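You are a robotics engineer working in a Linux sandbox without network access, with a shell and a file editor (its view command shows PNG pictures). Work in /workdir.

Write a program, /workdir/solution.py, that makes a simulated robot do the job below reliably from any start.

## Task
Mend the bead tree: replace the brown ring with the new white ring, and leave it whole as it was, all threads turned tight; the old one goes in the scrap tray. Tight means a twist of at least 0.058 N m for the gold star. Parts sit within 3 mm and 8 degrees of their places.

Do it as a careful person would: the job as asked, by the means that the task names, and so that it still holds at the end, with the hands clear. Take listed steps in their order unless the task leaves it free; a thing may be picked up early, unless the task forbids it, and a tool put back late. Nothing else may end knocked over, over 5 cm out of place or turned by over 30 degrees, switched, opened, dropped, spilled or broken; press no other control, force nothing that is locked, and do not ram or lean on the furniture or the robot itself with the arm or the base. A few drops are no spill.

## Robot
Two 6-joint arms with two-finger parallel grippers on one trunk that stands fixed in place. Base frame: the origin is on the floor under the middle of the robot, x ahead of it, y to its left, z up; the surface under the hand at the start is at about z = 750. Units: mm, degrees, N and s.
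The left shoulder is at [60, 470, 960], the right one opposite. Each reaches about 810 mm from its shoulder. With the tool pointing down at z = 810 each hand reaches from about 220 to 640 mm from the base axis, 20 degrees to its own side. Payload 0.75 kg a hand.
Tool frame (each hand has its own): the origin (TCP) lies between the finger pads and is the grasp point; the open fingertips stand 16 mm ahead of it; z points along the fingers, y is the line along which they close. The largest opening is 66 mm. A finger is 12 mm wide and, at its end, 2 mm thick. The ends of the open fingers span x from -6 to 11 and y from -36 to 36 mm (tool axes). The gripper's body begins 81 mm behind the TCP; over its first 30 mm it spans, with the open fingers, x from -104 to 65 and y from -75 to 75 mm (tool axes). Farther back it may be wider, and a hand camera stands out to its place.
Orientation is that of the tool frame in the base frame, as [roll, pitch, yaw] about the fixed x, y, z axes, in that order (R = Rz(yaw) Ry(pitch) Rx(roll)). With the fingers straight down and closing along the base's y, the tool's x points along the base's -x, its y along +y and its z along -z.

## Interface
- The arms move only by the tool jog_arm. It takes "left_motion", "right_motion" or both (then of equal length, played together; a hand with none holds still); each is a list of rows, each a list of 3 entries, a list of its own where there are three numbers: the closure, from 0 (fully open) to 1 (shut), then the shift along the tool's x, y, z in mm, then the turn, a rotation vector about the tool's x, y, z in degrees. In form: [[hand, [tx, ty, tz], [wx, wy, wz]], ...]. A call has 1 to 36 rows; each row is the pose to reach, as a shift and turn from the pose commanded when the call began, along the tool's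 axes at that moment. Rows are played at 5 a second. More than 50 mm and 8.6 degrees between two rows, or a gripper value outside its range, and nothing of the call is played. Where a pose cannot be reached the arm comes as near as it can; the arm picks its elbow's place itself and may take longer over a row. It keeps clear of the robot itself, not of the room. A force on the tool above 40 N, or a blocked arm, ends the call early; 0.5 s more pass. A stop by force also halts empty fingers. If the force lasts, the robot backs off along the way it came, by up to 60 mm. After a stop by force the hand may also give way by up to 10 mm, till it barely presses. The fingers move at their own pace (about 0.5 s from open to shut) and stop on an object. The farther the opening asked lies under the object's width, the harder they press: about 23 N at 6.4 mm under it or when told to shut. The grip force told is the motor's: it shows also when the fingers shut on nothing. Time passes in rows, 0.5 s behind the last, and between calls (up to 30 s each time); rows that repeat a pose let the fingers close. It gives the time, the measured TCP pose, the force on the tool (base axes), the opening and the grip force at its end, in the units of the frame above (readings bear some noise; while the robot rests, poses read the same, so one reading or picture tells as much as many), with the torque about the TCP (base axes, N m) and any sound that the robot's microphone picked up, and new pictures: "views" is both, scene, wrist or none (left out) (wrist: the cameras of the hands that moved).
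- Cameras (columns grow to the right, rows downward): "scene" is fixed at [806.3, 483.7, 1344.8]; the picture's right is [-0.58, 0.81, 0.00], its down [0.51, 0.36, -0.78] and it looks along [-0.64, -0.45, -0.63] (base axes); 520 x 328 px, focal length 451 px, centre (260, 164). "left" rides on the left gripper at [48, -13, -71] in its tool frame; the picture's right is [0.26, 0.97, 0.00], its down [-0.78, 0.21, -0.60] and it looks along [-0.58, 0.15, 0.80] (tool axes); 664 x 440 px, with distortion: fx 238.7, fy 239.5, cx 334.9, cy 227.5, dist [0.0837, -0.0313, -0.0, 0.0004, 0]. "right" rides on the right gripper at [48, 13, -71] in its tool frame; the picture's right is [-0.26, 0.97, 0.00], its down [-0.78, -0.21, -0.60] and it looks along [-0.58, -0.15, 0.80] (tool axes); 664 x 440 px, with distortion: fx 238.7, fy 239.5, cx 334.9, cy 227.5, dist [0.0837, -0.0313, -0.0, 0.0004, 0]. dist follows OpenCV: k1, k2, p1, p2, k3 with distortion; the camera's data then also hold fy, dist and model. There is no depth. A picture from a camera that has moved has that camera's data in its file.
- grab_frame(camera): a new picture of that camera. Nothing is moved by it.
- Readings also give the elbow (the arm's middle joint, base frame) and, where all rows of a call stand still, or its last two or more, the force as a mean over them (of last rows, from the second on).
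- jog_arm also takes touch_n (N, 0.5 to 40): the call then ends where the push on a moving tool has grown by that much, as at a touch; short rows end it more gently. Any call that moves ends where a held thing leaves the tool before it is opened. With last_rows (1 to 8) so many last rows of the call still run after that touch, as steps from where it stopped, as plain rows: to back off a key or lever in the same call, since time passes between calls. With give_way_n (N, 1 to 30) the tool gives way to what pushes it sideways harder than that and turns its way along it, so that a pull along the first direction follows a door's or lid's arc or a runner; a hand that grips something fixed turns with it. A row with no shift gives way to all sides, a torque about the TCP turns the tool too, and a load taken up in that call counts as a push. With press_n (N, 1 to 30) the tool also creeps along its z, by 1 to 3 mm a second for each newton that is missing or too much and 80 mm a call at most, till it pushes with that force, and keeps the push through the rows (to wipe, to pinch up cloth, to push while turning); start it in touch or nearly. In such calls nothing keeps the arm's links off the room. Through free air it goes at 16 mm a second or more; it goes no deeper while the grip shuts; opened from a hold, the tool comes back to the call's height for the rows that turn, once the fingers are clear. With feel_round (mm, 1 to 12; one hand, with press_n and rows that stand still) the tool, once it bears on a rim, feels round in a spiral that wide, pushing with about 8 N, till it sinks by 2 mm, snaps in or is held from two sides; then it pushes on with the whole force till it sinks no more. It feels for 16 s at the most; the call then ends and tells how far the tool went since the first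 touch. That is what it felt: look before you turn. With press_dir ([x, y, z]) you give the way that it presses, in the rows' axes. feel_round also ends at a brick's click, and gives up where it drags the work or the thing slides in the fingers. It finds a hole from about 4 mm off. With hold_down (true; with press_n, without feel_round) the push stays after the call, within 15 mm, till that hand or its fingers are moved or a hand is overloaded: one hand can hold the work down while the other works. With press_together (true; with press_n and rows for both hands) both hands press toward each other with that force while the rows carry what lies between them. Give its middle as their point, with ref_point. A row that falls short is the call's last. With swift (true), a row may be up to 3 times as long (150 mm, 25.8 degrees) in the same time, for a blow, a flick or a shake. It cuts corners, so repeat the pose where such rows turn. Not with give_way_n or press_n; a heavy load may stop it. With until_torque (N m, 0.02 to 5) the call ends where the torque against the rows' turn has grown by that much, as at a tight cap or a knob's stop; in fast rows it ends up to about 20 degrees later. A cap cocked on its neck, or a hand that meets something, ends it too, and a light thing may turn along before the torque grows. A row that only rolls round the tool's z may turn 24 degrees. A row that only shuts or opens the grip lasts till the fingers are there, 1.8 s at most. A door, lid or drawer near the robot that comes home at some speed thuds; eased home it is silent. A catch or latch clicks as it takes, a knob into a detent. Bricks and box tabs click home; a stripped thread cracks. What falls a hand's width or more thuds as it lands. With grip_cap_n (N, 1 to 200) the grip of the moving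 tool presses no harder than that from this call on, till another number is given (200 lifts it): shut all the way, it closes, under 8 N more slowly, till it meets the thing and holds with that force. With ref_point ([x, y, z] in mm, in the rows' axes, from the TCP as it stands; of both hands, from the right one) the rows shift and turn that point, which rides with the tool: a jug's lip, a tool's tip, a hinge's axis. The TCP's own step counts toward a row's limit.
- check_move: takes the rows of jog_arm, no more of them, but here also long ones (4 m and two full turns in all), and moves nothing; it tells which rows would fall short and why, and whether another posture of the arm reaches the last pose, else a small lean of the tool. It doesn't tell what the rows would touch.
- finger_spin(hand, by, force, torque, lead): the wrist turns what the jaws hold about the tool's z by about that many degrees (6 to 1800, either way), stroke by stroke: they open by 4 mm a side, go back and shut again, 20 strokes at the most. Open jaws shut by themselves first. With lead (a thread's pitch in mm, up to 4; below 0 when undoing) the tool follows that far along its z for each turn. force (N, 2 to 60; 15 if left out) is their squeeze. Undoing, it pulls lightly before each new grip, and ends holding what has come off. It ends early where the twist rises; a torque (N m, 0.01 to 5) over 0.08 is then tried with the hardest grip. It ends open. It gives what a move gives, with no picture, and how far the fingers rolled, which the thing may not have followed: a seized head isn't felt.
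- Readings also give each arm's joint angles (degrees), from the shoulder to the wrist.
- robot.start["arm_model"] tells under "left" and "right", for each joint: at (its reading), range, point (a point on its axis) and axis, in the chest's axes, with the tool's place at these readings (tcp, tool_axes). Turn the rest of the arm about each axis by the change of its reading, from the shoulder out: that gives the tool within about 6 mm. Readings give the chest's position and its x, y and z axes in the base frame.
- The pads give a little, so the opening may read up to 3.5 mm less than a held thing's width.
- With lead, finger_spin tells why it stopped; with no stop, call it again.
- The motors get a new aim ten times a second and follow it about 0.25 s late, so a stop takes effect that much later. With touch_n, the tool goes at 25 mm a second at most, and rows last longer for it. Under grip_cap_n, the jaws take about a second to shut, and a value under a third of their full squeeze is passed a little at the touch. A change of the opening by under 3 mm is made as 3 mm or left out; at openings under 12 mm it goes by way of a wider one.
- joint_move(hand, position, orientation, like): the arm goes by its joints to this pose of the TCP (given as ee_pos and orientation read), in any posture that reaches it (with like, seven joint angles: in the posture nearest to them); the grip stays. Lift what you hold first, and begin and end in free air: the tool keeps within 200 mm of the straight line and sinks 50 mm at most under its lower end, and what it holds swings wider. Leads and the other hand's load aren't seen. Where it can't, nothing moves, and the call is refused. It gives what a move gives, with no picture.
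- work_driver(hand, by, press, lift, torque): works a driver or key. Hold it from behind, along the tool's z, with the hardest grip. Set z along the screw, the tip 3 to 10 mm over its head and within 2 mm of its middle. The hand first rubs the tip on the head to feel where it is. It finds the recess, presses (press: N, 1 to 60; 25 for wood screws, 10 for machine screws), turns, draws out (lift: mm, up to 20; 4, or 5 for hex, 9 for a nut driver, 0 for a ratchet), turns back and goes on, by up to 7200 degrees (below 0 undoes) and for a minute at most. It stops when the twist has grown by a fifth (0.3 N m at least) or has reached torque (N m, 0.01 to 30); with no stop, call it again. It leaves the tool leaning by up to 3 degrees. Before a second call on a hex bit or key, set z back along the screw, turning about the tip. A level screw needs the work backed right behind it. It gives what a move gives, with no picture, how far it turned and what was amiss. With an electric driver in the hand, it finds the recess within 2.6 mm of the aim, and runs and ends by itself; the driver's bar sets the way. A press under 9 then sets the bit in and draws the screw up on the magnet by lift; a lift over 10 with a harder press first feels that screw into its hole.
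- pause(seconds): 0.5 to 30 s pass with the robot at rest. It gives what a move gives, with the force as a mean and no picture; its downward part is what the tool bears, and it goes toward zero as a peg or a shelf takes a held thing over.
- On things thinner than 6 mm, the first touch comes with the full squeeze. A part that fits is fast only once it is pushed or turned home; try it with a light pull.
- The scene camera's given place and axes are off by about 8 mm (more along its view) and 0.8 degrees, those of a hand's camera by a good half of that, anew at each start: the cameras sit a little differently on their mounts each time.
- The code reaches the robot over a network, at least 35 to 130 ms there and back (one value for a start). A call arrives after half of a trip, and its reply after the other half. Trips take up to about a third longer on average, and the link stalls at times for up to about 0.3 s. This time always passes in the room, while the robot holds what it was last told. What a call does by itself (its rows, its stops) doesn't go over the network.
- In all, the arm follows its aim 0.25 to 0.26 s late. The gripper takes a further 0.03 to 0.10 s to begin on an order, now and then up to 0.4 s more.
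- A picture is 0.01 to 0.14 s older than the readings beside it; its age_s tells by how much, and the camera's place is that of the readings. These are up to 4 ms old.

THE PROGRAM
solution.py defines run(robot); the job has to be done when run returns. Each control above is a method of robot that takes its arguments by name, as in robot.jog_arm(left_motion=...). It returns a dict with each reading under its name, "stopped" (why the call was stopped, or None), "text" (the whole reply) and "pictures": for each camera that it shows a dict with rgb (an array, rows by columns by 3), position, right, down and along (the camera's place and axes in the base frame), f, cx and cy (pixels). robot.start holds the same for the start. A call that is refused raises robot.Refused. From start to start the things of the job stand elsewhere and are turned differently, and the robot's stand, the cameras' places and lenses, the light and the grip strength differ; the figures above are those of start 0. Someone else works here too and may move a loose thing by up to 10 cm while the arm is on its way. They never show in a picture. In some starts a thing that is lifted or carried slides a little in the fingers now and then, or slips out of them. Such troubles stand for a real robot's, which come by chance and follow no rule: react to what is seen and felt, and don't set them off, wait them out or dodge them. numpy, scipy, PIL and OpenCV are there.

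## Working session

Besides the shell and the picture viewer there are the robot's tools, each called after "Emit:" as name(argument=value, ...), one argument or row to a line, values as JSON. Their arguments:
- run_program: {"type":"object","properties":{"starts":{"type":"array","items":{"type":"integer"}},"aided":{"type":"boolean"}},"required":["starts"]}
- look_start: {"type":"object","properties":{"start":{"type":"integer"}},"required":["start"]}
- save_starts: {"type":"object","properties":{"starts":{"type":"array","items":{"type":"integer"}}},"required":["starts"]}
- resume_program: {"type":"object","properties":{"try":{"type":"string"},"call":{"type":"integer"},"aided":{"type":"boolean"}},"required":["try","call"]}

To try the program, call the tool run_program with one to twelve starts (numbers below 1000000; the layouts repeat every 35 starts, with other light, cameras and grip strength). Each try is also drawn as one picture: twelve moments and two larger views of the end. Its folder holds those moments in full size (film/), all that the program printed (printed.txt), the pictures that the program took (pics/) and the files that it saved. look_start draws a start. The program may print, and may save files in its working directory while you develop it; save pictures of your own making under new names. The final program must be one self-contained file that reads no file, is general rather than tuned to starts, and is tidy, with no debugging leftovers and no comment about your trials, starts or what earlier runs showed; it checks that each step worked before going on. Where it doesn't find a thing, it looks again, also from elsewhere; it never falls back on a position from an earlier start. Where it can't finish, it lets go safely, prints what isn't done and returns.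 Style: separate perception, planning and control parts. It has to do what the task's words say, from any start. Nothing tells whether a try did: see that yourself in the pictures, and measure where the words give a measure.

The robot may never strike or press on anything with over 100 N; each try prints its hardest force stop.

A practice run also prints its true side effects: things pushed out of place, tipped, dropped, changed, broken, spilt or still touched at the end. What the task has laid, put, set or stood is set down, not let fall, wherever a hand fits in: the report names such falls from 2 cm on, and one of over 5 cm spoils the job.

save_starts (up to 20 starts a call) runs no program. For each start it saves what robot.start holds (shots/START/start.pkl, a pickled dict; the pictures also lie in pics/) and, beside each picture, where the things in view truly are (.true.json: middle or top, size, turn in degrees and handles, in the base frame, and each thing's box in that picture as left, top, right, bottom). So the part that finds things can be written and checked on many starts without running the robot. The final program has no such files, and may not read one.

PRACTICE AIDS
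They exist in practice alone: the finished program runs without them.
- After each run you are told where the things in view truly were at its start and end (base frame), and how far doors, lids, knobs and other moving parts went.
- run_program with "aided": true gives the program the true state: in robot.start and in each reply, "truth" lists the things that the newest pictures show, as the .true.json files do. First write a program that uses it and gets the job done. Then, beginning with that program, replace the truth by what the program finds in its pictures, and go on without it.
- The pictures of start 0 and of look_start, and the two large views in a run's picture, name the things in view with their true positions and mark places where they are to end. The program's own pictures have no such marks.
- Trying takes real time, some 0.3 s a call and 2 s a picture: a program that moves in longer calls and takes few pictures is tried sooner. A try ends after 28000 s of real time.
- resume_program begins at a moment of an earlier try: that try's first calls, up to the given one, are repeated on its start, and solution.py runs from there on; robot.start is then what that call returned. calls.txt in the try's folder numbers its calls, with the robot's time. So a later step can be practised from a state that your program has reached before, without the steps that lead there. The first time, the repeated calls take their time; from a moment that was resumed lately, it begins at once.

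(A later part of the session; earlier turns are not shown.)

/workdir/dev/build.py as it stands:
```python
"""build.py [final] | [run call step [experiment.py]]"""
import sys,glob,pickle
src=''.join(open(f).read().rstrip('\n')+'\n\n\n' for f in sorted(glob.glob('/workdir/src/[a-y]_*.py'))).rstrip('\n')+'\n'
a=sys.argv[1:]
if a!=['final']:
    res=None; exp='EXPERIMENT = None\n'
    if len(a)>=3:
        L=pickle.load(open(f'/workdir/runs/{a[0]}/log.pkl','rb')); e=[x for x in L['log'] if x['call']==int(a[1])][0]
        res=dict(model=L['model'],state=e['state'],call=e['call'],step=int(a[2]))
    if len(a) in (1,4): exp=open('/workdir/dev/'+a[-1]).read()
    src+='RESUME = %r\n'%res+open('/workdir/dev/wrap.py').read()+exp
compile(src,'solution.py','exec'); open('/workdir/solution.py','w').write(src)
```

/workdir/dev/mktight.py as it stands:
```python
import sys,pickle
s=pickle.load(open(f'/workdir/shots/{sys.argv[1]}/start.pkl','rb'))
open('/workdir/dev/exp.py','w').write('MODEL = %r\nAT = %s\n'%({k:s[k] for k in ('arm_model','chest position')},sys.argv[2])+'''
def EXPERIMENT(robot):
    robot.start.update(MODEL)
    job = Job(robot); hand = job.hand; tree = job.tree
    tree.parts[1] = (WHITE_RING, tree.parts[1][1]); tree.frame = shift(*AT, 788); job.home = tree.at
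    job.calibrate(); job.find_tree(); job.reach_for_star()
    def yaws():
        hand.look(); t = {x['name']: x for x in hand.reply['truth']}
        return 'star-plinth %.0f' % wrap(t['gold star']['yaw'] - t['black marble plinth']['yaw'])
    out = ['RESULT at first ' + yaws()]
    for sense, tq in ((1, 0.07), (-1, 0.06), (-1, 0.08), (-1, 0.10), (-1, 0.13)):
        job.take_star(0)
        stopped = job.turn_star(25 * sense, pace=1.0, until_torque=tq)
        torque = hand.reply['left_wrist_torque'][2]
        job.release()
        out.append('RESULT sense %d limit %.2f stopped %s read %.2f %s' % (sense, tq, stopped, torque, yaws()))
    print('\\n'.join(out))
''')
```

Emit:
resume_program(
  try="043_start1072",
  call=751,
  aided=true,
)

```text
start 1072: the program ran to its end; ended at 1365 s after 70 calls; force stops 0; side effects: none; picture: runs/045_start1072/film.png
truly, at the start (base frame, mm): large green bead ring middle [490.0, 170.0, 788.0], turned -90.0 degrees; white ring middle [516.0, 322.0, 754.0], turned 162.0 degrees; red bead ring middle [490.0, 170.0, 806.0], turned -90.0 degrees; blue bead ring middle [490.0, 170.0, 815.0], turned -90.0 degrees; small green bead ring middle [490.0, 170.0, 824.0], turned -90.0 degrees; gold star middle [490.0, 170.0, 845.0], turned -90.0 degrees; brown ring middle [490.0, 170.0, 797.0], turned -90.0 degrees; scrap tray top [410.0, 20.0, 754.0], turned -90.0 degrees; scrap tray middle [410.0, 20.0, 760.0], turned -90.0 degrees; tare key middle [594.0, 409.0, 768.0], slid to -0.0 (shut 0.0, open 2.0); black marble plinth middle [490.0, 170.0, 793.0], turned -90.0 degrees; steel weighing cup middle [660.0, 325.0, 770.0], turned -90.0 degrees; bead sorting dish middle [620.0, 220.0, 763.0],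 turned -90.0 degrees; gram scale middle [648.0, 450.0, 761.0], turned -90.0 degrees; bead spoon middle [585.0, 80.0, 757.0], turned -85.0 degrees; zip bag with fine gold chain middle [639.0, -158.0, 751.0], turned -90.0 degrees
truly, at the end (base frame, mm): large green bead ring middle [479.0, 181.0, 788.0], turned -89.0 degrees; white ring middle [479.0, 181.0, 797.0], turned 162.0 degrees; red bead ring middle [479.0, 181.0, 806.0], turned -87.0 degrees; blue bead ring middle [479.0, 181.0, 815.0], turned -81.0 degrees; small green bead ring middle [479.0, 181.0, 824.0], turned 12.0 degrees; gold star middle [479.0, 181.0, 845.0], turned -85.0 degrees; brown ring middle [409.0, 23.0, 758.0], turned -82.0 degrees; scrap tray top [410.0, 20.0, 754.0], turned -90.0 degrees; black marble plinth middle [479.0, 181.0, 793.0], turned -89.0 degrees; bead sorting dish middle [620.0, 220.0, 763.0], turned -90.0 degrees; bead spoon middle [585.0, 80.0, 757.0], turned -85.0 degrees; scrap tray middle [410.0, 20.0, 760.0], turned -90.0 degrees; steel weighing cup middle [660.0, 325.0, 770.0], turned -90.0 degrees; tare key middle [594.0, 409.0, 768.0], slid to -0.0 (shut 0.0, open 2.0); big-eye needle middle [734.0, 33.0, 860.0], turned -120.0 degrees; long upholstery needle middle [778.0, 98.0, 847.0], turned -120.0 degrees
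truly, parts that move: tare key slides from 0 (shut) to 2 (open) mm: -0 at the start, -0 to -0 on the way, -0 at the end; zip bag with fine gold chain mouth turns from -60 (shut) to 60 (open) degrees: -0 at the start, -0 to -0 on the way, -0 at the end
.   2.  70. -47.] F [-5.3, 2.3, 0.3]
  67 1361  turned -25 True z 40.5 hd 0 q6 -47 gold st [479, 181, 845] y-85 t0 | black m [479, 181, 793] y-90 t0
RESULT at first star-plinth 3
RESULT sense 1 limit 0.07 stopped True read -0.02 star-plinth 2
RESULT sense -1 limit 0.06 stopped True read 0.07 star-plinth 2
RESULT sense -1 limit 0.08 stopped True read 0.07 star-plinth 3
RESULT sense -1 limit 0.10 stopped True read 0.01 star-plinth 4
RESULT sense -1 limit 0.13 stopped True read 0.01 star-plinth 4
```

```bash
cd /workdir && grep -h -E "RESULT|Traceback|Error" runs/044*/printed.txt
```

```text
grep: runs/044*/printed.txt: No such file or directory
```

```bash
cd /workdir && python3 dev/mktight.py 1074 "(434,39)" && python3 dev/build.py exp.py && python3 -c "import solution"
```

```text
(no output)
```

Emit:
resume_program(
  try="043_start1074",
  call=744,
  aided=true,
)

```text
start 1074: the program ran to its end; ended at 1389 s after 62 calls; force stops 0; side effects: none; picture: runs/046_start1074/film.png
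truly, at the start (base frame, mm): large green bead ring middle [440.0, 20.0, 788.0], turned -90.0 degrees; white ring middle [353.0, 124.0, 754.0], turned 51.0 degrees; red bead ring middle [440.0, 20.0, 806.0], turned -90.0 degrees; blue bead ring middle [440.0, 20.0, 815.0], turned -90.0 degrees; small green bead ring middle [440.0, 20.0, 824.0], turned -90.0 degrees; gold star middle [440.0, 20.0, 845.0], turned -90.0 degrees; brown ring middle [440.0, 20.0, 797.0], turned -90.0 degrees; scrap tray top [360.0, -130.0, 754.0], turned -90.0 degrees; scrap tray middle [360.0, -130.0, 760.0], turned -90.0 degrees; black marble plinth middle [440.0, 20.0, 793.0], turned -90.0 degrees; bead spoon middle [535.0, -70.0, 757.0], turned -85.0 degrees; bead sorting dish middle [570.0, 70.0, 763.0], turned -90.0 degrees; tare key middle [544.0, 259.0, 768.0], slid to -0.0 (shut 0.0, open 2.0); steel weighing cup middle [610.0, 175.0, 770.0], turned -90.0 degrees; big-eye needle middle [684.0, -117.0, 860.0], turned -120.0 degrees; pearl stringing needle middle [692.0, -111.0, 831.0], turned -120.0 degrees
truly, at the end (base frame, mm): large green bead ring middle [433.0, 42.0, 788.0], turned -90.0 degrees; white ring middle [434.0, 41.0, 797.0], turned 52.0 degrees; red bead ring middle [434.0, 41.0, 806.0], turned -90.0 degrees; blue bead ring middle [434.0, 41.0, 815.0], turned -92.0 degrees; small green bead ring middle [433.0, 42.0, 824.0], turned -90.0 degrees; gold star middle [434.0, 42.0, 845.0], turned -56.0 degrees; brown ring middle [357.0, -132.0, 758.0], turned -91.0 degrees; scrap tray top [359.0, -125.0, 754.0], turned -90.0 degrees; black marble plinth middle [434.0, 42.0, 793.0], turned -90.0 degrees; bead sorting dish middle [570.0, 70.0, 763.0], turned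 -90.0 degrees; bead spoon middle [535.0, -70.0, 757.0], turned -85.0 degrees; scrap tray middle [359.0, -125.0, 760.0], turned -90.0 degrees; steel weighing cup middle [610.0, 175.0, 770.0], turned -90.0 degrees; big-eye needle middle [684.0, -117.0, 860.0], turned -120.0 degrees; pearl stringing needle middle [692.0, -111.0, 831.0], turned -120.0 degrees; clear needle box middle [712.0, -83.0, 779.0], turned -120.0 degrees
truly, parts that move: tare key slides from 0 (shut) to 2 (open) mm: -0 at the start, -0 to -0 on the way, -0 at the end; zip bag with fine gold chain mouth turns from -60 (shut) to 60 (open) degrees: -0 at the start, -0 to -0 on the way, -0 at the end
  1. 85. -7.] F [-4.9, 5.1, -0.3]
  59 1384  turned -25 True z 40.5 hd -0 q6 -7 gold st [434, 41, 845] y-56 t0 | black m [434, 41, 793] y-90 t0
RESULT at first star-plinth 33
RESULT sense 1 limit 0.07 stopped True read 0.00 star-plinth 33
RESULT sense -1 limit 0.06 stopped True read 0.09 star-plinth 33
RESULT sense -1 limit 0.08 stopped True read 0.09 star-plinth 33
RESULT sense -1 limit 0.10 stopped True read 0.02 star-plinth 33
RESULT sense -1 limit 0.13 stopped True read 0.01 star-plinth 34
```

```bash
cd /workdir && python3 dev/build.py final && cmp solution.py dev/final_v6.py && echo "final restored"
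```

```text
final restored
```

```bash
cd /workdir && cmp solution.py dev/final_v6.py && echo "final in place"
```

```text
final in place
```

Emit:
run_program(
  starts=[2100,2102,2107,2110,2111,2113,2115,2119,2126,2131,2132,2134],
)

```text
start 2100: the program ran to its end; ended at 1190 s after 716 calls; force stops 0; side effects: none; picture: runs/047_start2100/film.png
truly, at the start (base frame, mm): large green bead ring middle [490.0, 170.0, 788.0], turned -90.0 degrees; white ring middle [407.0, 318.0, 754.0], turned 30.0 degrees; red bead ring middle [490.0, 170.0, 806.0], turned -90.0 degrees; blue bead ring middle [490.0, 170.0, 815.0], turned -90.0 degrees; small green bead ring middle [490.0, 170.0, 824.0], turned -90.0 degrees; gold star middle [490.0, 170.0, 845.0], turned -90.0 degrees; brown ring middle [490.0, 170.0, 797.0], turned -90.0 degrees; scrap tray top [402.0, 128.0, 754.0], turned -95.0 degrees; tare key middle [594.0, 409.0, 768.0], slid to -0.0 (shut 0.0, open 2.0); scrap tray middle [402.0, 128.0, 760.0], turned -95.0 degrees; black marble plinth middle [490.0, 170.0, 793.0], turned -90.0 degrees; gram scale middle [648.0, 450.0, 761.0], turned -90.0 degrees; steel weighing cup middle [660.0, 325.0, 770.0], turned -90.0 degrees; bead sorting dish middle [620.0, 220.0, 763.0], turned -90.0 degrees; bead spoon middle [585.0, 80.0, 757.0], turned -85.0 degrees; yellow polishing cloth middle [423.0, 708.0, 751.0], its own corners [[330.0, 797.0, 751.0], [334.0, 619.0, 752.0], [511.0, 622.0, 753.0], [507.0, 799.0, 751.0]], 100% lying open
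truly, at the end (base frame, mm): large green bead ring middle [482.0, 183.0, 788.0], turned -86.0 degrees; white ring middle [482.0, 183.0, 797.0], turned 34.0 degrees; red bead ring middle [482.0, 183.0, 806.0], turned -86.0 degrees; blue bead ring middle [482.0, 183.0, 815.0], turned -75.0 degrees; small green bead ring middle [482.0, 183.0, 824.0], turned -88.0 degrees; gold star middle [482.0, 183.0, 845.0], turned -45.0 degrees; brown ring middle [401.0, 128.0, 758.0], turned -85.0 degrees; scrap tray top [402.0, 128.0, 754.0], turned -95.0 degrees; black marble plinth middle [482.0, 183.0, 793.0], turned -85.0 degrees; scrap tray middle [402.0, 128.0, 760.0], turned -95.0 degrees; tare key middle [594.0, 409.0, 768.0], slid to -0.0 (shut 0.0, open 2.0); navy gift box lid middle [610.0, -335.0, 777.0], turned -90.0 degrees; navy gift box middle [610.0, -335.0, 765.0], turned -90.0 degrees; gram scale middle [648.0, 450.0, 761.0], turned -90.0 degrees; steel weighing cup middle [660.0, 325.0, 770.0], turned -90.0 degrees; bead sorting dish middle [620.0, 220.0, 763.0], turned -90.0 degrees
truly, parts that move: tare key slides from 0 (shut) to 2 (open) mm: -0 at the start, -0 to -0 on the way, -0 at the end
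Trying again: the red ring is not where it was

start 2102: the program ran to its end; ended at 1490 s after 914 calls; force stops 0; side effects: none; picture: runs/047_start2102/film.png
truly, at the start (base frame, mm): large green bead ring middle [440.0, 20.0, 788.0], turned -90.0 degrees; white ring middle [366.0, 3.0, 754.0], turned 121.0 degrees; red bead ring middle [440.0, 20.0, 806.0], turned -90.0 degrees; blue bead ring middle [440.0, 20.0, 815.0], turned -90.0 degrees; small green bead ring middle [440.0, 20.0, 824.0], turned -90.0 degrees; gold star middle [440.0, 20.0, 845.0], turned -90.0 degrees; brown ring middle [440.0, 20.0, 797.0], turned -90.0 degrees; scrap tray top [360.0, -130.0, 754.0], turned -90.0 degrees; scrap tray middle [360.0, -130.0, 760.0], turned -90.0 degrees; black marble plinth middle [440.0, 20.0, 793.0], turned -90.0 degrees; tare key middle [544.0, 259.0, 768.0], slid to -0.0 (shut 0.0, open 2.0); bead sorting dish middle [570.0, 70.0, 763.0], turned -90.0 degrees; bead spoon middle [535.0, -70.0, 757.0], turned -85.0 degrees; steel weighing cup middle [610.0, 175.0, 770.0], turned -90.0 degrees; gram scale middle [598.0, 300.0, 761.0], turned -90.0 degrees; big-eye needle middle [684.0, -117.0, 860.0], turned -120.0 degrees
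truly, at the end (base frame, mm): large green bead ring middle [439.0, 38.0, 788.0], turned -88.0 degrees; white ring middle [439.0, 38.0, 797.0], turned 121.0 degrees; red bead ring middle [439.0, 38.0, 806.0], turned -89.0 degrees; blue bead ring middle [439.0, 38.0, 815.0], turned -88.0 degrees; small green bead ring middle [439.0, 38.0, 824.0], turned -87.0 degrees; gold star middle [438.0, 37.0, 845.0], turned -54.0 degrees; brown ring middle [358.0, -133.0, 758.0], turned -85.0 degrees; scrap tray top [360.0, -130.0, 754.0], turned -90.0 degrees; yellow polishing cloth middle [373.0, 558.0, 751.0], its own corners [[280.0, 647.0, 751.0], [284.0, 470.0, 752.0], [461.0, 472.0, 753.0], [457.0, 649.0, 751.0]], 100% lying open; navy gift box lid middle [560.0, -485.0, 777.0], turned -90.0 degrees; scrap tray middle [360.0, -130.0, 760.0], turned -90.0 degrees; navy gift box middle [560.0, -485.0, 765.0], turned -90.0 degrees; display board middle [550.0, 500.0, 750.0], turned -86.0 degrees; zip bag with fine gold chain middle [589.0, -308.0, 751.0], turned -90.0 degrees; gram scale middle [598.0, 300.0, 761.0], turned -90.0 degrees; zip bag with fine gold chain mouth middle [633.0, -306.0, 751.0], turned to -0.0 degrees (shut -60.0, open 60.0)
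truly, parts that move: tare key slides from 0 (shut) to 2 (open) mm: -0 at the start, -0 to -0 on the way, -0 at the end; zip bag with fine gold chain mouth turns from -60 (shut) to 60 (open) degrees: -0 at the start, -0 to -0 on the way, -0 at the end
Trying again: stopped in row 8 (left hand): the held thing left the tool; the commanded pose is now the measured one
Trying again: the gold star has shifted in the fingers

start 2107: the program ran to its end; ended at 1271 s after 719 calls; force stops 0; side effects: none; picture: runs/047_start2107/film.png
truly, at the start (base frame, mm): large green bead ring middle [440.0, 20.0, 788.0], turned -90.0 degrees; white ring middle [340.0, 186.0, 754.0], turned 141.0 degrees; red bead ring middle [440.0, 20.0, 806.0], turned -90.0 degrees; blue bead ring middle [440.0, 20.0, 815.0], turned -90.0 degrees; small green bead ring middle [440.0, 20.0, 824.0], turned -90.0 degrees; gold star middle [440.0, 20.0, 845.0], turned -90.0 degrees; brown ring middle [440.0, 20.0, 797.0], turned -90.0 degrees; scrap tray top [360.0, -130.0, 754.0], turned -90.0 degrees; black marble plinth middle [440.0, 20.0, 793.0], turned -90.0 degrees; scrap tray middle [360.0, -130.0, 760.0], turned -90.0 degrees; bead sorting dish middle [570.0, 70.0, 763.0], turned -90.0 degrees; tare key middle [544.0, 259.0, 768.0], slid to -0.0 (shut 0.0, open 2.0); steel weighing cup middle [610.0, 175.0, 770.0], turned -90.0 degrees; bead spoon middle [535.0, -70.0, 757.0], turned -85.0 degrees; gram scale middle [598.0, 300.0, 761.0], turned -90.0 degrees; big-eye needle middle [684.0, -117.0, 860.0], turned -120.0 degrees
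truly, at the end (base frame, mm): large green bead ring middle [435.0, 32.0, 788.0], turned -89.0 degrees; white ring middle [434.0, 32.0, 797.0], turned 140.0 degrees; red bead ring middle [434.0, 32.0, 806.0], turned -89.0 degrees; blue bead ring middle [434.0, 33.0, 815.0], turned -89.0 degrees; small green bead ring middle [434.0, 32.0, 824.0], turned -87.0 degrees; gold star middle [434.0, 33.0, 845.0], turned -43.0 degrees; brown ring middle [359.0, -132.0, 758.0], turned -83.0 degrees; scrap tray top [360.0, -127.0, 754.0], turned -90.0 degrees; navy gift box lid middle [560.0, -485.0, 777.0], turned -90.0 degrees; scrap tray middle [360.0, -127.0, 760.0], turned -90.0 degrees; navy gift box middle [560.0, -485.0, 765.0], turned -90.0 degrees; display board middle [550.0, 500.0, 750.0], turned -86.0 degrees; zip bag with fine gold chain middle [589.0, -308.0, 751.0], turned -90.0 degrees; gram scale middle [598.0, 300.0, 761.0], turned -90.0 degrees; zip bag with fine gold chain mouth middle [633.0, -306.0, 751.0], turned to -0.0 degrees (shut -60.0, open 60.0); empty bead pot lid middle [690.0, 440.0, 805.0], turned -90.0 degrees
truly, parts that move: tare key slides from 0 (shut) to 2 (open) mm: -0 at the start, -0 to -0 on the way, -0 at the end; zip bag with fine gold chain mouth turns from -60 (shut) to 60 (open) degrees: -0 at the start, -0 to -0 on the way, -0 at the end

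start 2110: the program ran to its end; ended at 1285 s after 751 calls; force stops 0; side effects: none; picture: runs/047_start2110/film.png
truly, at the start (base frame, mm): large green bead ring middle [490.0, 70.0, 788.0], turned -90.0 degrees; white ring middle [481.0, 258.0, 754.0], turned -86.0 degrees; red bead ring middle [490.0, 70.0, 806.0], turned -90.0 degrees; blue bead ring middle [490.0, 70.0, 815.0], turned -90.0 degrees; small green bead ring middle [490.0, 70.0, 824.0], turned -90.0 degrees; gold star middle [490.0, 70.0, 845.0], turned -90.0 degrees; brown ring middle [490.0, 70.0, 797.0], turned -90.0 degrees; scrap tray top [410.0, -80.0, 754.0], turned -90.0 degrees; scrap tray middle [410.0, -80.0, 760.0], turned -90.0 degrees; black marble plinth middle [490.0, 70.0, 793.0], turned -90.0 degrees; tare key middle [594.0, 309.0, 768.0], slid to -0.0 (shut 0.0, open 2.0); bead sorting dish middle [620.0, 120.0, 763.0], turned -90.0 degrees; bead spoon middle [585.0, -20.0, 757.0], turned -85.0 degrees; steel weighing cup middle [660.0, 225.0, 770.0], turned -90.0 degrees; gram scale middle [648.0, 350.0, 761.0], turned -90.0 degrees; big-eye needle middle [734.0, -67.0, 860.0], turned -120.0 degrees
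truly, at the end (base frame, mm): large green bead ring middle [478.0, 82.0, 788.0], turned -85.0 degrees; white ring middle [478.0, 82.0, 797.0], turned -82.0 degrees; red bead ring middle [478.0, 82.0, 806.0], turned -54.0 degrees; blue bead ring middle [478.0, 82.0, 815.0], turned -83.0 degrees; small green bead ring middle [478.0, 82.0, 824.0], turned -87.0 degrees; gold star middle [478.0, 82.0, 845.0], turned -48.0 degrees; brown ring middle [410.0, -81.0, 758.0], turned -83.0 degrees; scrap tray top [410.0, -81.0, 754.0], turned -90.0 degrees; yellow polishing cloth middle [423.0, 608.0, 751.0], its own corners [[330.0, 697.0, 751.0], [333.0, 520.0, 752.0], [511.0, 522.0, 753.0], [507.0, 699.0, 751.0]], 100% lying open; navy gift box lid middle [610.0, -435.0, 777.0], turned -90.0 degrees; navy gift box middle [610.0, -435.0, 765.0], turned -90.0 degrees; scrap tray middle [410.0, -81.0, 760.0], turned -90.0 degrees; gram scale middle [648.0, 350.0, 761.0], turned -90.0 degrees; black marble plinth middle [478.0, 82.0, 793.0], turned -84.0 degrees; display board middle [600.0, 550.0, 750.0], turned -86.0 degrees; zip bag with fine gold chain middle [639.0, -258.0, 751.0], turned -90.0 degrees
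truly, parts that move: tare key slides from 0 (shut) to 2 (open) mm: -0 at the start, -0 to -0 on the way, -0 at the end; zip bag with fine gold chain mouth turns from -60 (shut) to 60 (open) degrees: -0 at the start, -0 to -0 on the way, -0 at the end

start 2111: the program ran to its end; ended at 1345 s after 766 calls; force stops 0; side effects: none; picture: runs/047_start2111/film.png
truly, at the start (base frame, mm): large green bead ring middle [540.0, 120.0, 788.0], turned -90.0 degrees; white ring middle [484.0, 328.0, 754.0], turned 60.0 degrees; red bead ring middle [540.0, 120.0, 806.0], turned -90.0 degrees; blue bead ring middle [540.0, 120.0, 815.0], turned -90.0 degrees; small green bead ring middle [540.0, 120.0, 824.0], turned -90.0 degrees; gold star middle [540.0, 120.0, 845.0], turned -90.0 degrees; brown ring middle [540.0, 120.0, 797.0], turned -90.0 degrees; scrap tray top [460.0, -30.0, 754.0], turned -90.0 degrees; scrap tray middle [460.0, -30.0, 760.0], turned -90.0 degrees; tare key middle [644.0, 359.0, 768.0], slid to -0.0 (shut 0.0, open 2.0); black marble plinth middle [540.0, 120.0, 793.0], turned -90.0 degrees; bead spoon middle [635.0, 30.0, 757.0], turned -85.0 degrees; gram scale middle [698.0, 400.0, 761.0], turned -90.0 degrees; steel weighing cup middle [710.0, 275.0, 770.0], turned -90.0 degrees; bead sorting dish middle [670.0, 170.0, 763.0], turned -90.0 degrees; yellow polishing cloth middle [473.0, 658.0, 751.0], its own corners [[380.0, 747.0, 751.0], [384.0, 569.0, 752.0], [561.0, 572.0, 753.0], [557.0, 749.0, 751.0]], 100% lying open
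truly, at the end (base frame, mm): large green bead ring middle [532.0, 137.0, 788.0], turned -85.0 degrees; white ring middle [531.0, 137.0, 797.0], turned 59.0 degrees; red bead ring middle [531.0, 137.0, 806.0], turned -90.0 degrees; blue bead ring middle [531.0, 137.0, 815.0], turned -90.0 degrees; small green bead ring middle [531.0, 137.0, 824.0], turned -94.0 degrees; gold star middle [532.0, 137.0, 845.0], turned -46.0 degrees; brown ring middle [457.0, -33.0, 758.0], turned -91.0 degrees; scrap tray top [462.0, -28.0, 754.0], turned -90.0 degrees; black marble plinth middle [532.0, 137.0, 793.0], turned -85.0 degrees; tare key middle [644.0, 359.0, 768.0], slid to -0.0 (shut 0.0, open 2.0); navy gift box lid middle [660.0, -385.0, 777.0], turned -90.0 degrees; yellow polishing cloth middle [473.0, 658.0, 751.0], its own corners [[380.0, 747.0, 751.0], [384.0, 569.0, 752.0], [561.0, 572.0, 753.0], [557.0, 749.0, 751.0]], 100% lying open; navy gift box middle [660.0, -385.0, 765.0], turned -90.0 degrees
truly, parts that move: tare key slides from 0 (shut) to 2 (open) mm: -0 at the start, -0 to -0 on the way, -0 at the end; zip bag with fine gold chain mouth turns from -60 (shut) to 60 (open) degrees: -0 at the start, -0 to -0 on the way, -0 at the end

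start 2113: the program ran to its end; ended at 1316 s after 753 calls; force stops 0; side effects: none; picture: runs/047_start2113/film.png
truly, at the start (base frame, mm): large green bead ring middle [540.0, 120.0, 788.0], turned -90.0 degrees; white ring middle [406.0, 185.0, 754.0], turned 133.0 degrees; red bead ring middle [540.0, 120.0, 806.0], turned -90.0 degrees; blue bead ring middle [540.0, 120.0, 815.0], turned -90.0 degrees; small green bead ring middle [540.0, 120.0, 824.0], turned -90.0 degrees; gold star middle [540.0, 120.0, 845.0], turned -90.0 degrees; brown ring middle [540.0, 120.0, 797.0], turned -90.0 degrees; scrap tray top [460.0, -30.0, 754.0], turned -90.0 degrees; scrap tray middle [460.0, -30.0, 760.0], turned -90.0 degrees; black marble plinth middle [540.0, 120.0, 793.0], turned -90.0 degrees
truly, at the end (base frame, mm): large green bead ring middle [526.0, 130.0, 788.0], turned -86.0 degrees; white ring middle [526.0, 130.0, 797.0], turned 135.0 degrees; red bead ring middle [526.0, 130.0, 806.0], turned -88.0 degrees; blue bead ring middle [526.0, 131.0, 815.0], turned -80.0 degrees; small green bead ring middle [526.0, 131.0, 824.0], turned -85.0 degrees; gold star middle [526.0, 131.0, 845.0], turned -53.0 degrees; brown ring middle [457.0, -32.0, 758.0], turned -83.0 degrees; scrap tray top [460.0, -30.0, 754.0], turned -90.0 degrees; tare key middle [644.0, 359.0, 768.0], slid to -0.0 (shut 0.0, open 2.0); black marble plinth middle [526.0, 131.0, 793.0], turned -86.0 degrees; yellow polishing cloth middle [473.0, 658.0, 751.0], its own corners [[380.0, 747.0, 751.0], [384.0, 569.0, 752.0], [561.0, 572.0, 753.0], [557.0, 749.0, 751.0]], 100% lying open; navy gift box lid middle [660.0, -385.0, 777.0], turned -90.0 degrees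; navy gift box middle [660.0, -385.0, 765.0], turned -90.0 degrees
truly, parts that move: tare key slides from 0 (shut) to 2 (open) mm: -0 at the start, -0 to -0 on the way, -0 at the end; zip bag with fine gold chain mouth turns from -60 (shut) to 60 (open) degrees: -0 at the start, -0 to -0 on the way, -0 at the end

start 2115: the program ran to its end; ended at 1267 s after 751 calls; force stops 0; side effects: none; picture: runs/047_start2115/film.png
truly, at the start (base frame, mm): large green bead ring middle [440.0, 20.0, 788.0], turned -90.0 degrees; white ring middle [371.0, 129.0, 754.0], turned 152.0 degrees; red bead ring middle [440.0, 20.0, 806.0], turned -90.0 degrees; blue bead ring middle [440.0, 20.0, 815.0], turned -90.0 degrees; small green bead ring middle [440.0, 20.0, 824.0], turned -90.0 degrees; gold star middle [440.0, 20.0, 845.0], turned -90.0 degrees; brown ring middle [440.0, 20.0, 797.0], turned -90.0 degrees; scrap tray top [360.0, -130.0, 754.0], turned -90.0 degrees; scrap tray middle [360.0, -130.0, 760.0], turned -90.0 degrees; bead spoon middle [535.0, -70.0, 757.0], turned -85.0 degrees; black marble plinth middle [440.0, 20.0, 793.0], turned -90.0 degrees; big-eye needle middle [684.0, -117.0, 860.0], turned -120.0 degrees; zip bag with fine gold chain middle [589.0, -308.0, 751.0], turned -90.0 degrees; pearl stringing needle middle [692.0, -111.0, 831.0], turned -120.0 degrees; zip bag with silver chain middle [647.0, -173.0, 752.0], turned -90.0 degrees; big zip bag with gold chain middle [650.0, -242.0, 759.0], turned -90.0 degrees
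truly, at the end (base frame, mm): large green bead ring middle [441.0, 28.0, 788.0], turned -89.0 degrees; white ring middle [441.0, 28.0, 797.0], turned 153.0 degrees; red bead ring middle [440.0, 28.0, 806.0], turned -107.0 degrees; blue bead ring middle [441.0, 28.0, 815.0], turned -89.0 degrees; small green bead ring middle [440.0, 28.0, 824.0], turned -103.0 degrees; gold star middle [440.0, 28.0, 845.0], turned -55.0 degrees; brown ring middle [361.0, -132.0, 758.0], turned -88.0 degrees; scrap tray top [361.0, -129.0, 754.0], turned -90.0 degrees; yellow polishing cloth middle [373.0, 558.0, 751.0], its own corners [[280.0, 647.0, 751.0], [284.0, 470.0, 752.0], [461.0, 472.0, 753.0], [457.0, 649.0, 751.0]], 100% lying open; navy gift box lid middle [560.0, -485.0, 777.0], turned -90.0 degrees; scrap tray middle [361.0, -129.0, 760.0], turned -90.0 degrees; navy gift box middle [560.0, -485.0, 765.0], turned -90.0 degrees; display board middle [550.0, 500.0, 750.0], turned -86.0 degrees; zip bag with fine gold chain middle [589.0, -308.0, 751.0], turned -90.0 degrees; gram scale middle [598.0, 300.0, 761.0], turned -90.0 degrees; zip bag with fine gold chain mouth middle [633.0, -306.0, 751.0], turned to -0.0 degrees (shut -60.0, open 60.0)
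truly, parts that move: tare key slides from 0 (shut) to 2 (open) mm: -0 at the start, -0 to -0 on the way, -0 at the end; zip bag with fine gold chain mouth turns from -60 (shut) to 60 (open) degrees: -0 at the start, -0 to -0 on the way, -0 at the end

start 2119: the program ran to its end; ended at 1260 s after 754 calls; force stops 0; side effects: none; picture: runs/047_start2119/film.png
truly, at the start (base frame, mm): large green bead ring middle [340.0, 120.0, 788.0], turned -90.0 degrees; white ring middle [233.0, 151.0, 754.0], turned -165.0 degrees; red bead ring middle [340.0, 120.0, 806.0], turned -90.0 degrees; blue bead ring middle [340.0, 120.0, 815.0], turned -90.0 degrees; small green bead ring middle [340.0, 120.0, 824.0], turned -90.0 degrees; gold star middle [340.0, 120.0, 845.0], turned -90.0 degrees; brown ring middle [340.0, 120.0, 797.0], turned -90.0 degrees; scrap tray top [260.0, -30.0, 754.0], turned -90.0 degrees; scrap tray middle [260.0, -30.0, 760.0], turned -90.0 degrees; bead spoon middle [435.0, 30.0, 757.0], turned -85.0 degrees; black marble plinth middle [340.0, 120.0, 793.0], turned -90.0 degrees; big-eye needle middle [584.0, -17.0, 860.0], turned -120.0 degrees; tare key middle [444.0, 359.0, 768.0], slid to -0.0 (shut 0.0, open 2.0); steel weighing cup middle [510.0, 275.0, 770.0], turned -90.0 degrees; bead sorting dish middle [470.0, 170.0, 763.0], turned -90.0 degrees; pearl stringing needle middle [592.0, -11.0, 831.0], turned -120.0 degrees
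truly, at the end (base frame, mm): large green bead ring middle [338.0, 127.0, 788.0], turned -86.0 degrees; white ring middle [338.0, 128.0, 797.0], turned -166.0 degrees; red bead ring middle [338.0, 127.0, 806.0], turned -89.0 degrees; blue bead ring middle [338.0, 127.0, 815.0], turned -99.0 degrees; small green bead ring middle [338.0, 127.0, 824.0], turned -94.0 degrees; gold star middle [338.0, 127.0, 845.0], turned -36.0 degrees; brown ring middle [260.0, -32.0, 758.0], turned -89.0 degrees; scrap tray top [260.0, -30.0, 754.0], turned -90.0 degrees; navy gift box lid middle [460.0, -385.0, 777.0], turned -90.0 degrees; navy gift box middle [460.0, -385.0, 765.0], turned -90.0 degrees; gram scale middle [498.0, 400.0, 761.0], turned -90.0 degrees; steel weighing cup middle [510.0, 275.0, 770.0], turned -90.0 degrees; black marble plinth middle [338.0, 127.0, 793.0], turned -86.0 degrees; zip bag with fine gold chain middle [489.0, -208.0, 751.0], turned -90.0 degrees; bead sorting dish middle [470.0, 170.0, 763.0], turned -90.0 degrees; display board middle [450.0, 600.0, 750.0], turned -86.0 degrees
truly, parts that move: tare key slides from 0 (shut) to 2 (open) mm: -0 at the start, -0 to -0 on the way, -0 at the end; zip bag with silver clasps mouth turns from -60 (shut) to 60 (open) degrees: -0.1 at the start, -0.1 to -0.1 on the way, -0.1 at the end; zip bag with fine gold chain mouth turns from -60 (shut) to 60 (open) degrees: -0 at the start, -0 to -0 on the way, -0 at the end

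start 2126: the program ran to its end; ended at 1276 s after 739 calls; force stops 0; side effects: none; picture: runs/047_start2126/film.png
truly, at the start (base frame, mm): large green bead ring middle [440.0, 70.0, 788.0], turned -90.0 degrees; white ring middle [324.0, 250.0, 754.0], turned 78.0 degrees; red bead ring middle [440.0, 70.0, 806.0], turned -90.0 degrees; blue bead ring middle [440.0, 70.0, 815.0], turned -90.0 degrees; small green bead ring middle [440.0, 70.0, 824.0], turned -90.0 degrees; gold star middle [440.0, 70.0, 845.0], turned -90.0 degrees; brown ring middle [440.0, 70.0, 797.0], turned -90.0 degrees; scrap tray top [360.0, -80.0, 754.0], turned -90.0 degrees; scrap tray middle [360.0, -80.0, 760.0], turned -90.0 degrees; black marble plinth middle [440.0, 70.0, 793.0], turned -90.0 degrees; bead sorting dish middle [570.0, 120.0, 763.0], turned -90.0 degrees; tare key middle [544.0, 309.0, 768.0], slid to -0.0 (shut 0.0, open 2.0); bead spoon middle [535.0, -20.0, 757.0], turned -85.0 degrees; steel weighing cup middle [610.0, 225.0, 770.0], turned -90.0 degrees; gram scale middle [598.0, 350.0, 761.0], turned -90.0 degrees
truly, at the end (base frame, mm): large green bead ring middle [443.0, 70.0, 788.0], turned -89.0 degrees; white ring middle [443.0, 70.0, 797.0], turned 81.0 degrees; red bead ring middle [442.0, 70.0, 806.0], turned -91.0 degrees; blue bead ring middle [442.0, 70.0, 815.0], turned -91.0 degrees; small green bead ring middle [442.0, 70.0, 824.0], turned -92.0 degrees; gold star middle [443.0, 70.0, 845.0], turned -63.0 degrees; brown ring middle [359.0, -81.0, 758.0], turned -103.0 degrees; scrap tray top [361.0, -77.0, 754.0], turned -90.0 degrees; navy gift box lid middle [560.0, -435.0, 777.0], turned -90.0 degrees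; yellow polishing cloth middle [373.0, 608.0, 751.0], its own corners [[280.0, 697.0, 751.0], [283.0, 520.0, 752.0], [461.0, 522.0, 753.0], [457.0, 699.0, 751.0]], 100% lying open; navy gift box middle [560.0, -435.0, 765.0], turned -90.0 degrees; gram scale middle [598.0, 350.0, 761.0], turned -90.0 degrees; display board middle [550.0, 550.0, 750.0], turned -86.0 degrees; zip bag with fine gold chain middle [589.0, -258.0, 751.0], turned -90.0 degrees; scrap tray middle [361.0, -77.0, 760.0], turned -90.0 degrees; steel weighing cup middle [610.0, 225.0, 770.0], turned -90.0 degrees
truly, parts that move: tare key slides from 0 (shut) to 2 (open) mm: -0 at the start, -0 to -0 on the way, -0 at the end; zip bag with fine gold chain mouth turns from -60 (shut) to 60 (open) degrees: -0 at the start, -0 to -0 on the way, -0 at the end

start 2131: the program ran to its end; ended at 1114 s after 662 calls; force stops 0; side effects: none; picture: runs/047_start2131/film.png
truly, at the start (base frame, mm): large green bead ring middle [440.0, 120.0, 788.0], turned -90.0 degrees; white ring middle [317.0, 260.0, 754.0], turned 24.0 degrees; red bead ring middle [440.0, 120.0, 806.0], turned -90.0 degrees; blue bead ring middle [440.0, 120.0, 815.0], turned -90.0 degrees; small green bead ring middle [440.0, 120.0, 824.0], turned -90.0 degrees; gold star middle [440.0, 120.0, 845.0], turned -90.0 degrees; brown ring middle [440.0, 120.0, 797.0], turned -90.0 degrees; scrap tray top [360.0, -30.0, 754.0], turned -90.0 degrees; scrap tray middle [360.0, -30.0, 760.0], turned -90.0 degrees; tare key middle [544.0, 359.0, 768.0], slid to -0.0 (shut 0.0, open 2.0); black marble plinth middle [440.0, 120.0, 793.0], turned -90.0 degrees; steel weighing cup middle [610.0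, 275.0, 770.0], turned -90.0 degrees; bead sorting dish middle [570.0, 170.0, 763.0], turned -90.0 degrees; gram scale middle [598.0, 400.0, 761.0], turned -90.0 degrees; bead spoon middle [535.0, 30.0, 757.0], turned -85.0 degrees; white pearl pot lid middle [750.0, 360.0, 805.0], turned -90.0 degrees
truly, at the end (base frame, mm): large green bead ring middle [435.0, 126.0, 788.0], turned -88.0 degrees; white ring middle [435.0, 126.0, 797.0], turned 26.0 degrees; red bead ring middle [435.0, 126.0, 806.0], turned -86.0 degrees; blue bead ring middle [435.0, 125.0, 815.0], turned -86.0 degrees; small green bead ring middle [435.0, 125.0, 824.0], turned -86.0 degrees; gold star middle [435.0, 126.0, 845.0], turned -58.0 degrees; brown ring middle [360.0, -31.0, 758.0], turned -81.0 degrees; scrap tray top [360.0, -30.0, 754.0], turned -90.0 degrees; tare key middle [544.0, 359.0, 768.0], slid to -0.0 (shut 0.0, open 2.0); navy gift box lid middle [560.0, -385.0, 777.0], turned -90.0 degrees; navy gift box middle [560.0, -385.0, 765.0], turned -90.0 degrees; black marble plinth middle [435.0, 126.0, 793.0], turned -88.0 degrees; gram scale middle [598.0, 400.0, 761.0], turned -90.0 degrees; steel weighing cup middle [610.0, 275.0, 770.0], turned -90.0 degrees; bead sorting dish middle [570.0, 170.0, 763.0], turned -90.0 degrees; display board middle [550.0, 600.0, 750.0], turned -86.0 degrees
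truly, parts that move: tare key slides from 0 (shut) to 2 (open) mm: -0 at the start, -0 to -0 on the way, -0 at the end; zip bag with fine gold chain mouth turns from -60 (shut) to 60 (open) degrees: -0 at the start, -0 to -0 on the way, -0 at the end

start 2132: the program ran to its end; ended at 1139 s after 676 calls; force stops 0; side effects: none; picture: runs/047_start2132/film.png
truly, at the start (base frame, mm): large green bead ring middle [440.0, 170.0, 788.0], turned -90.0 degrees; white ring middle [306.0, 277.0, 754.0], turned -158.0 degrees; red bead ring middle [440.0, 170.0, 806.0], turned -90.0 degrees; blue bead ring middle [440.0, 170.0, 815.0], turned -90.0 degrees; small green bead ring middle [440.0, 170.0, 824.0], turned -90.0 degrees; gold star middle [440.0, 170.0, 845.0], turned -90.0 degrees; brown ring middle [440.0, 170.0, 797.0], turned -90.0 degrees; scrap tray top [343.0, 153.0, 754.0], turned 178.0 degrees; scrap tray middle [343.0, 153.0, 760.0], turned 178.0 degrees; bead spoon middle [535.0, 80.0, 757.0], turned -85.0 degrees; black marble plinth middle [440.0, 170.0, 793.0], turned -90.0 degrees; tare key middle [544.0, 409.0, 768.0], slid to -0.0 (shut 0.0, open 2.0); zip bag with fine gold chain middle [589.0, -158.0, 751.0], turned -90.0 degrees; big-eye needle middle [684.0, 33.0, 860.0], turned -120.0 degrees; steel weighing cup middle [610.0, 325.0, 770.0], turned -90.0 degrees; zip bag with silver chain middle [647.0, -23.0, 752.0], turned -90.0 degrees
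truly, at the end (base frame, mm): large green bead ring middle [434.0, 178.0, 788.0], turned -92.0 degrees; white ring middle [434.0, 178.0, 797.0], turned -159.0 degrees; red bead ring middle [434.0, 178.0, 806.0], turned -92.0 degrees; blue bead ring middle [434.0, 178.0, 815.0], turned -91.0 degrees; small green bead ring middle [434.0, 178.0, 824.0], turned -92.0 degrees; gold star middle [433.0, 178.0, 845.0], turned -55.0 degrees; brown ring middle [346.0, 149.0, 758.0], turned 1.0 degrees; scrap tray top [343.0, 153.0, 754.0], turned 178.0 degrees; navy gift box lid middle [560.0, -335.0, 777.0], turned -90.0 degrees; black marble plinth middle [433.0, 178.0, 793.0], turned -91.0 degrees; scrap tray middle [343.0, 153.0, 760.0], turned 178.0 degrees; navy gift box middle [560.0, -335.0, 765.0], turned -90.0 degrees; steel weighing cup middle [610.0, 325.0, 770.0], turned -90.0 degrees; gram scale middle [598.0, 450.0, 761.0], turned -90.0 degrees; bead sorting dish middle [570.0, 220.0, 763.0], turned -90.0 degrees; yellow polishing cloth middle [373.0, 708.0, 751.0], its own corners [[280.0, 797.0, 751.0], [283.0, 620.0, 752.0], [461.0, 622.0, 753.0], [457.0, 799.0, 751.0]], 100% lying open
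truly, parts that move: tare key slides from 0 (shut) to 2 (open) mm: -0 at the start, -0 to -0 on the way, -0 at the end

start 2134: the program ran to its end; ended at 1405 s after 793 calls; force stops 0; side effects: none; picture: runs/047_start2134/film.png
truly, at the start (base frame, mm): large green bead ring middle [440.0, -30.0, 788.0], turned -90.0 degrees; white ring middle [416.0, 88.0, 754.0], turned 37.0 degrees; red bead ring middle [440.0, -30.0, 806.0], turned -90.0 degrees; blue bead ring middle [440.0, -30.0, 815.0], turned -90.0 degrees; small green bead ring middle [440.0, -30.0, 824.0], turned -90.0 degrees; gold star middle [440.0, -30.0, 845.0], turned -90.0 degrees; brown ring middle [440.0, -30.0, 797.0], turned -90.0 degrees; scrap tray top [360.0, -180.0, 754.0], turned -90.0 degrees; black marble plinth middle [440.0, -30.0, 793.0], turned -90.0 degrees; tare key middle [544.0, 209.0, 768.0], slid to -0.0 (shut 0.0, open 2.0); bead sorting dish middle [570.0, 20.0, 763.0], turned -90.0 degrees; steel weighing cup middle [610.0, 125.0, 770.0], turned -90.0 degrees; scrap tray middle [360.0, -180.0, 760.0], turned -90.0 degrees; gram scale middle [598.0, 250.0, 761.0], turned -90.0 degrees; bead spoon middle [535.0, -120.0, 757.0], turned -85.0 degrees; big-eye needle middle [684.0, -167.0, 860.0], turned -120.0 degrees
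truly, at the end (base frame, mm): large green bead ring middle [444.0, -45.0, 788.0], turned -90.0 degrees; white ring middle [444.0, -45.0, 797.0], turned -7.0 degrees; red bead ring middle [444.0, -45.0, 806.0], turned -91.0 degrees; blue bead ring middle [444.0, -44.0, 815.0], turned -92.0 degrees; small green bead ring middle [444.0, -45.0, 824.0], turned -91.0 degrees; gold star middle [444.0, -45.0, 845.0], turned 140.0 degrees; brown ring middle [358.0, -179.0, 758.0], turned -96.0 degrees; scrap tray top [360.0, -180.0, 754.0], turned -90.0 degrees; yellow polishing cloth middle [373.0, 508.0, 751.0], its own corners [[280.0, 597.0, 751.0], [284.0, 420.0, 752.0], [461.0, 422.0, 753.0], [457.0, 599.0, 751.0]], 100% lying open; scrap tray middle [360.0, -180.0, 760.0], turned -90.0 degrees; display board middle [550.0, 450.0, 750.0], turned -86.0 degrees; navy gift box lid middle [560.0, -535.0, 777.0], turned -90.0 degrees; zip bag with fine gold chain middle [589.0, -358.0, 751.0], turned -90.0 degrees; navy gift box middle [560.0, -535.0, 765.0], turned -90.0 degrees; gram scale middle [598.0, 250.0, 761.0], turned -90.0 degrees; zip bag with fine gold chain mouth middle [633.0, -356.0, 751.0], turned to -0.0 degrees (shut -60.0, open 60.0)
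truly, parts that move: tare key slides from 0 (shut) to 2 (open) mm: -0 at the start, -0 to -0 on the way, -0 at the end; zip bag with fine gold chain mouth turns from -60 (shut) to 60 (open) degrees: -0 at the start, -0 to -0 on the way, -0 at the end; big zip bag with gold chain middle turns from -60 (shut) to 60 (open) degrees: 0.1 at the start, 0.1 to 0.1 on the way, 0.1 at the end; zip bag with silver clasps mouth turns from -60 (shut) to 60 (open) degrees: -0.1 at the start, -0.1 to -0.1 on the way, -0.1 at the end
Trying again: the fingers missed the white ring
```

```bash
cd /workdir && cmp solution.py dev/final_v6.py && cmp solution.py runs/047_start2102/solution.py && echo "solution.py is the tested file"; grep -H . runs/043_start*/printed.txt runs/047_start*/printed.txt | cut -c1-140
```

```text
solution.py is the tested file
runs/043_start1059/printed.txt:Trying again: the red ring is not where it was
runs/043_start1064/printed.txt:Trying again: the red ring is not where it was
runs/043_start1070/printed.txt:Trying again: the blue ring is not where it was
runs/043_start1072/printed.txt:Trying again: the small green ring is not where it was
runs/043_start1079/printed.txt:Trying again: the blue ring is not where it was
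runs/043_start1080/printed.txt:Trying again: the small green ring is not where it was
runs/047_start2100/printed.txt:Trying again: the red ring is not where it was
runs/047_start2102/printed.txt:Trying again: stopped in row 8 (left hand): the held thing left the tool; the commanded pose is now the measu
runs/047_start2102/printed.txt:Trying again: the gold star has shifted in the fingers
runs/047_start2134/printed.txt:Trying again: the fingers missed the white ring
```

View /workdir/runs/047_start2102/film.png

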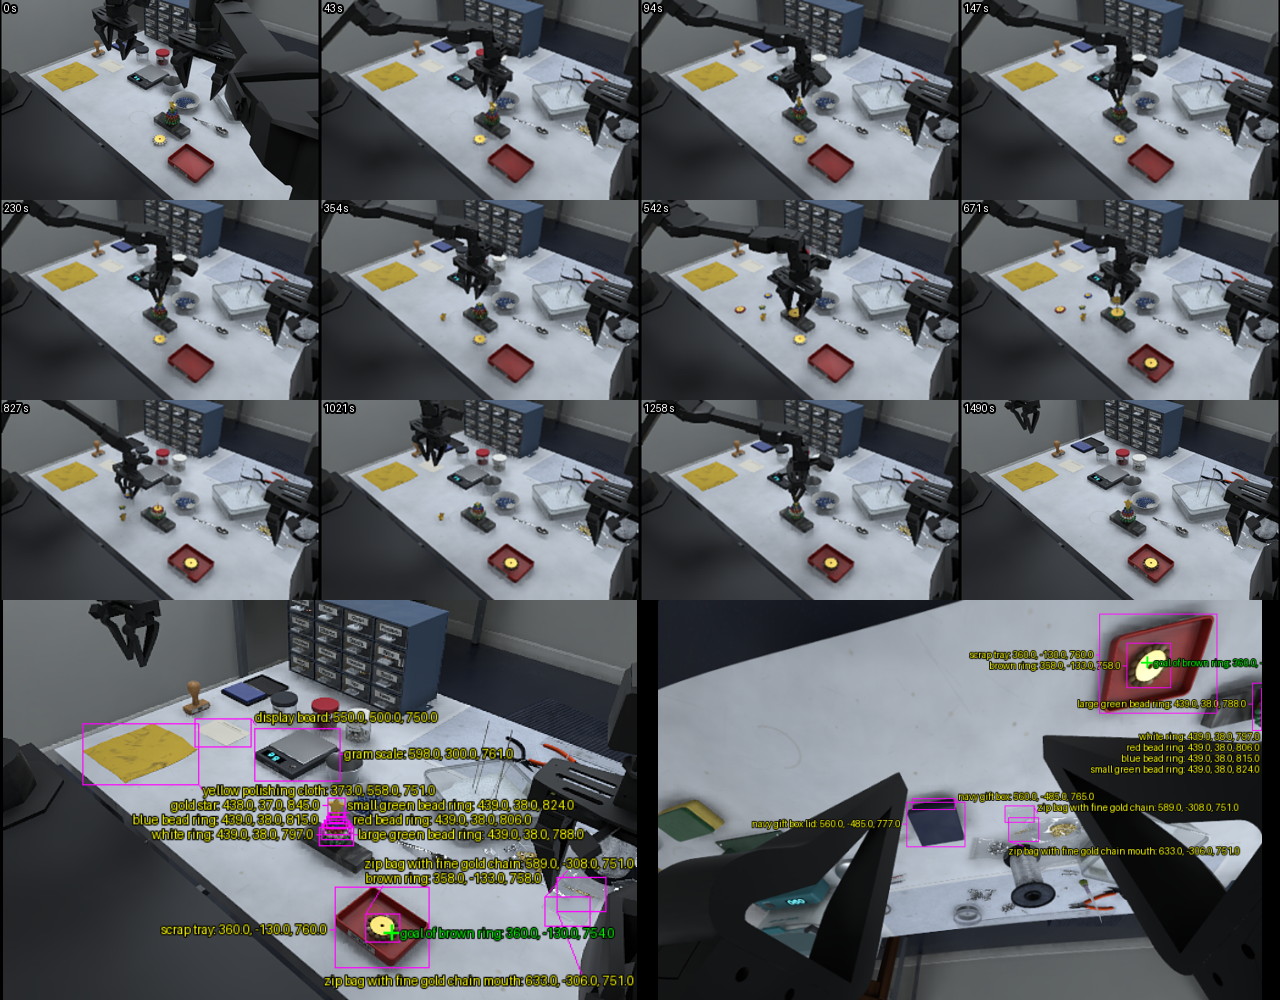

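```bash
cd /workdir && cmp solution.py dev/final_v6.py && echo same && python3 -m py_compile solution.py && echo compiles && wc -l solution.py && grep -nE "open\(|pickle|truth|imwrite|np\.load|np\.save" solution.py; ls runs | tail -30
```

```text
same
compiles
2114 solution.py
040_start18
040_start19
041_start19
042_start19
043_start1051
043_start1053
043_start1059
043_start1064
043_start1066
043_start1070
043_start1071
043_start1072
043_start1074
043_start1075
043_start1079
043_start1080
045_start1072
046_start1074
047_start2100
047_start2102
047_start2107
047_start2110
047_start2111
047_start2113
047_start2115
047_start2119
047_start2126
047_start2131
047_start2132
047_start2134
```

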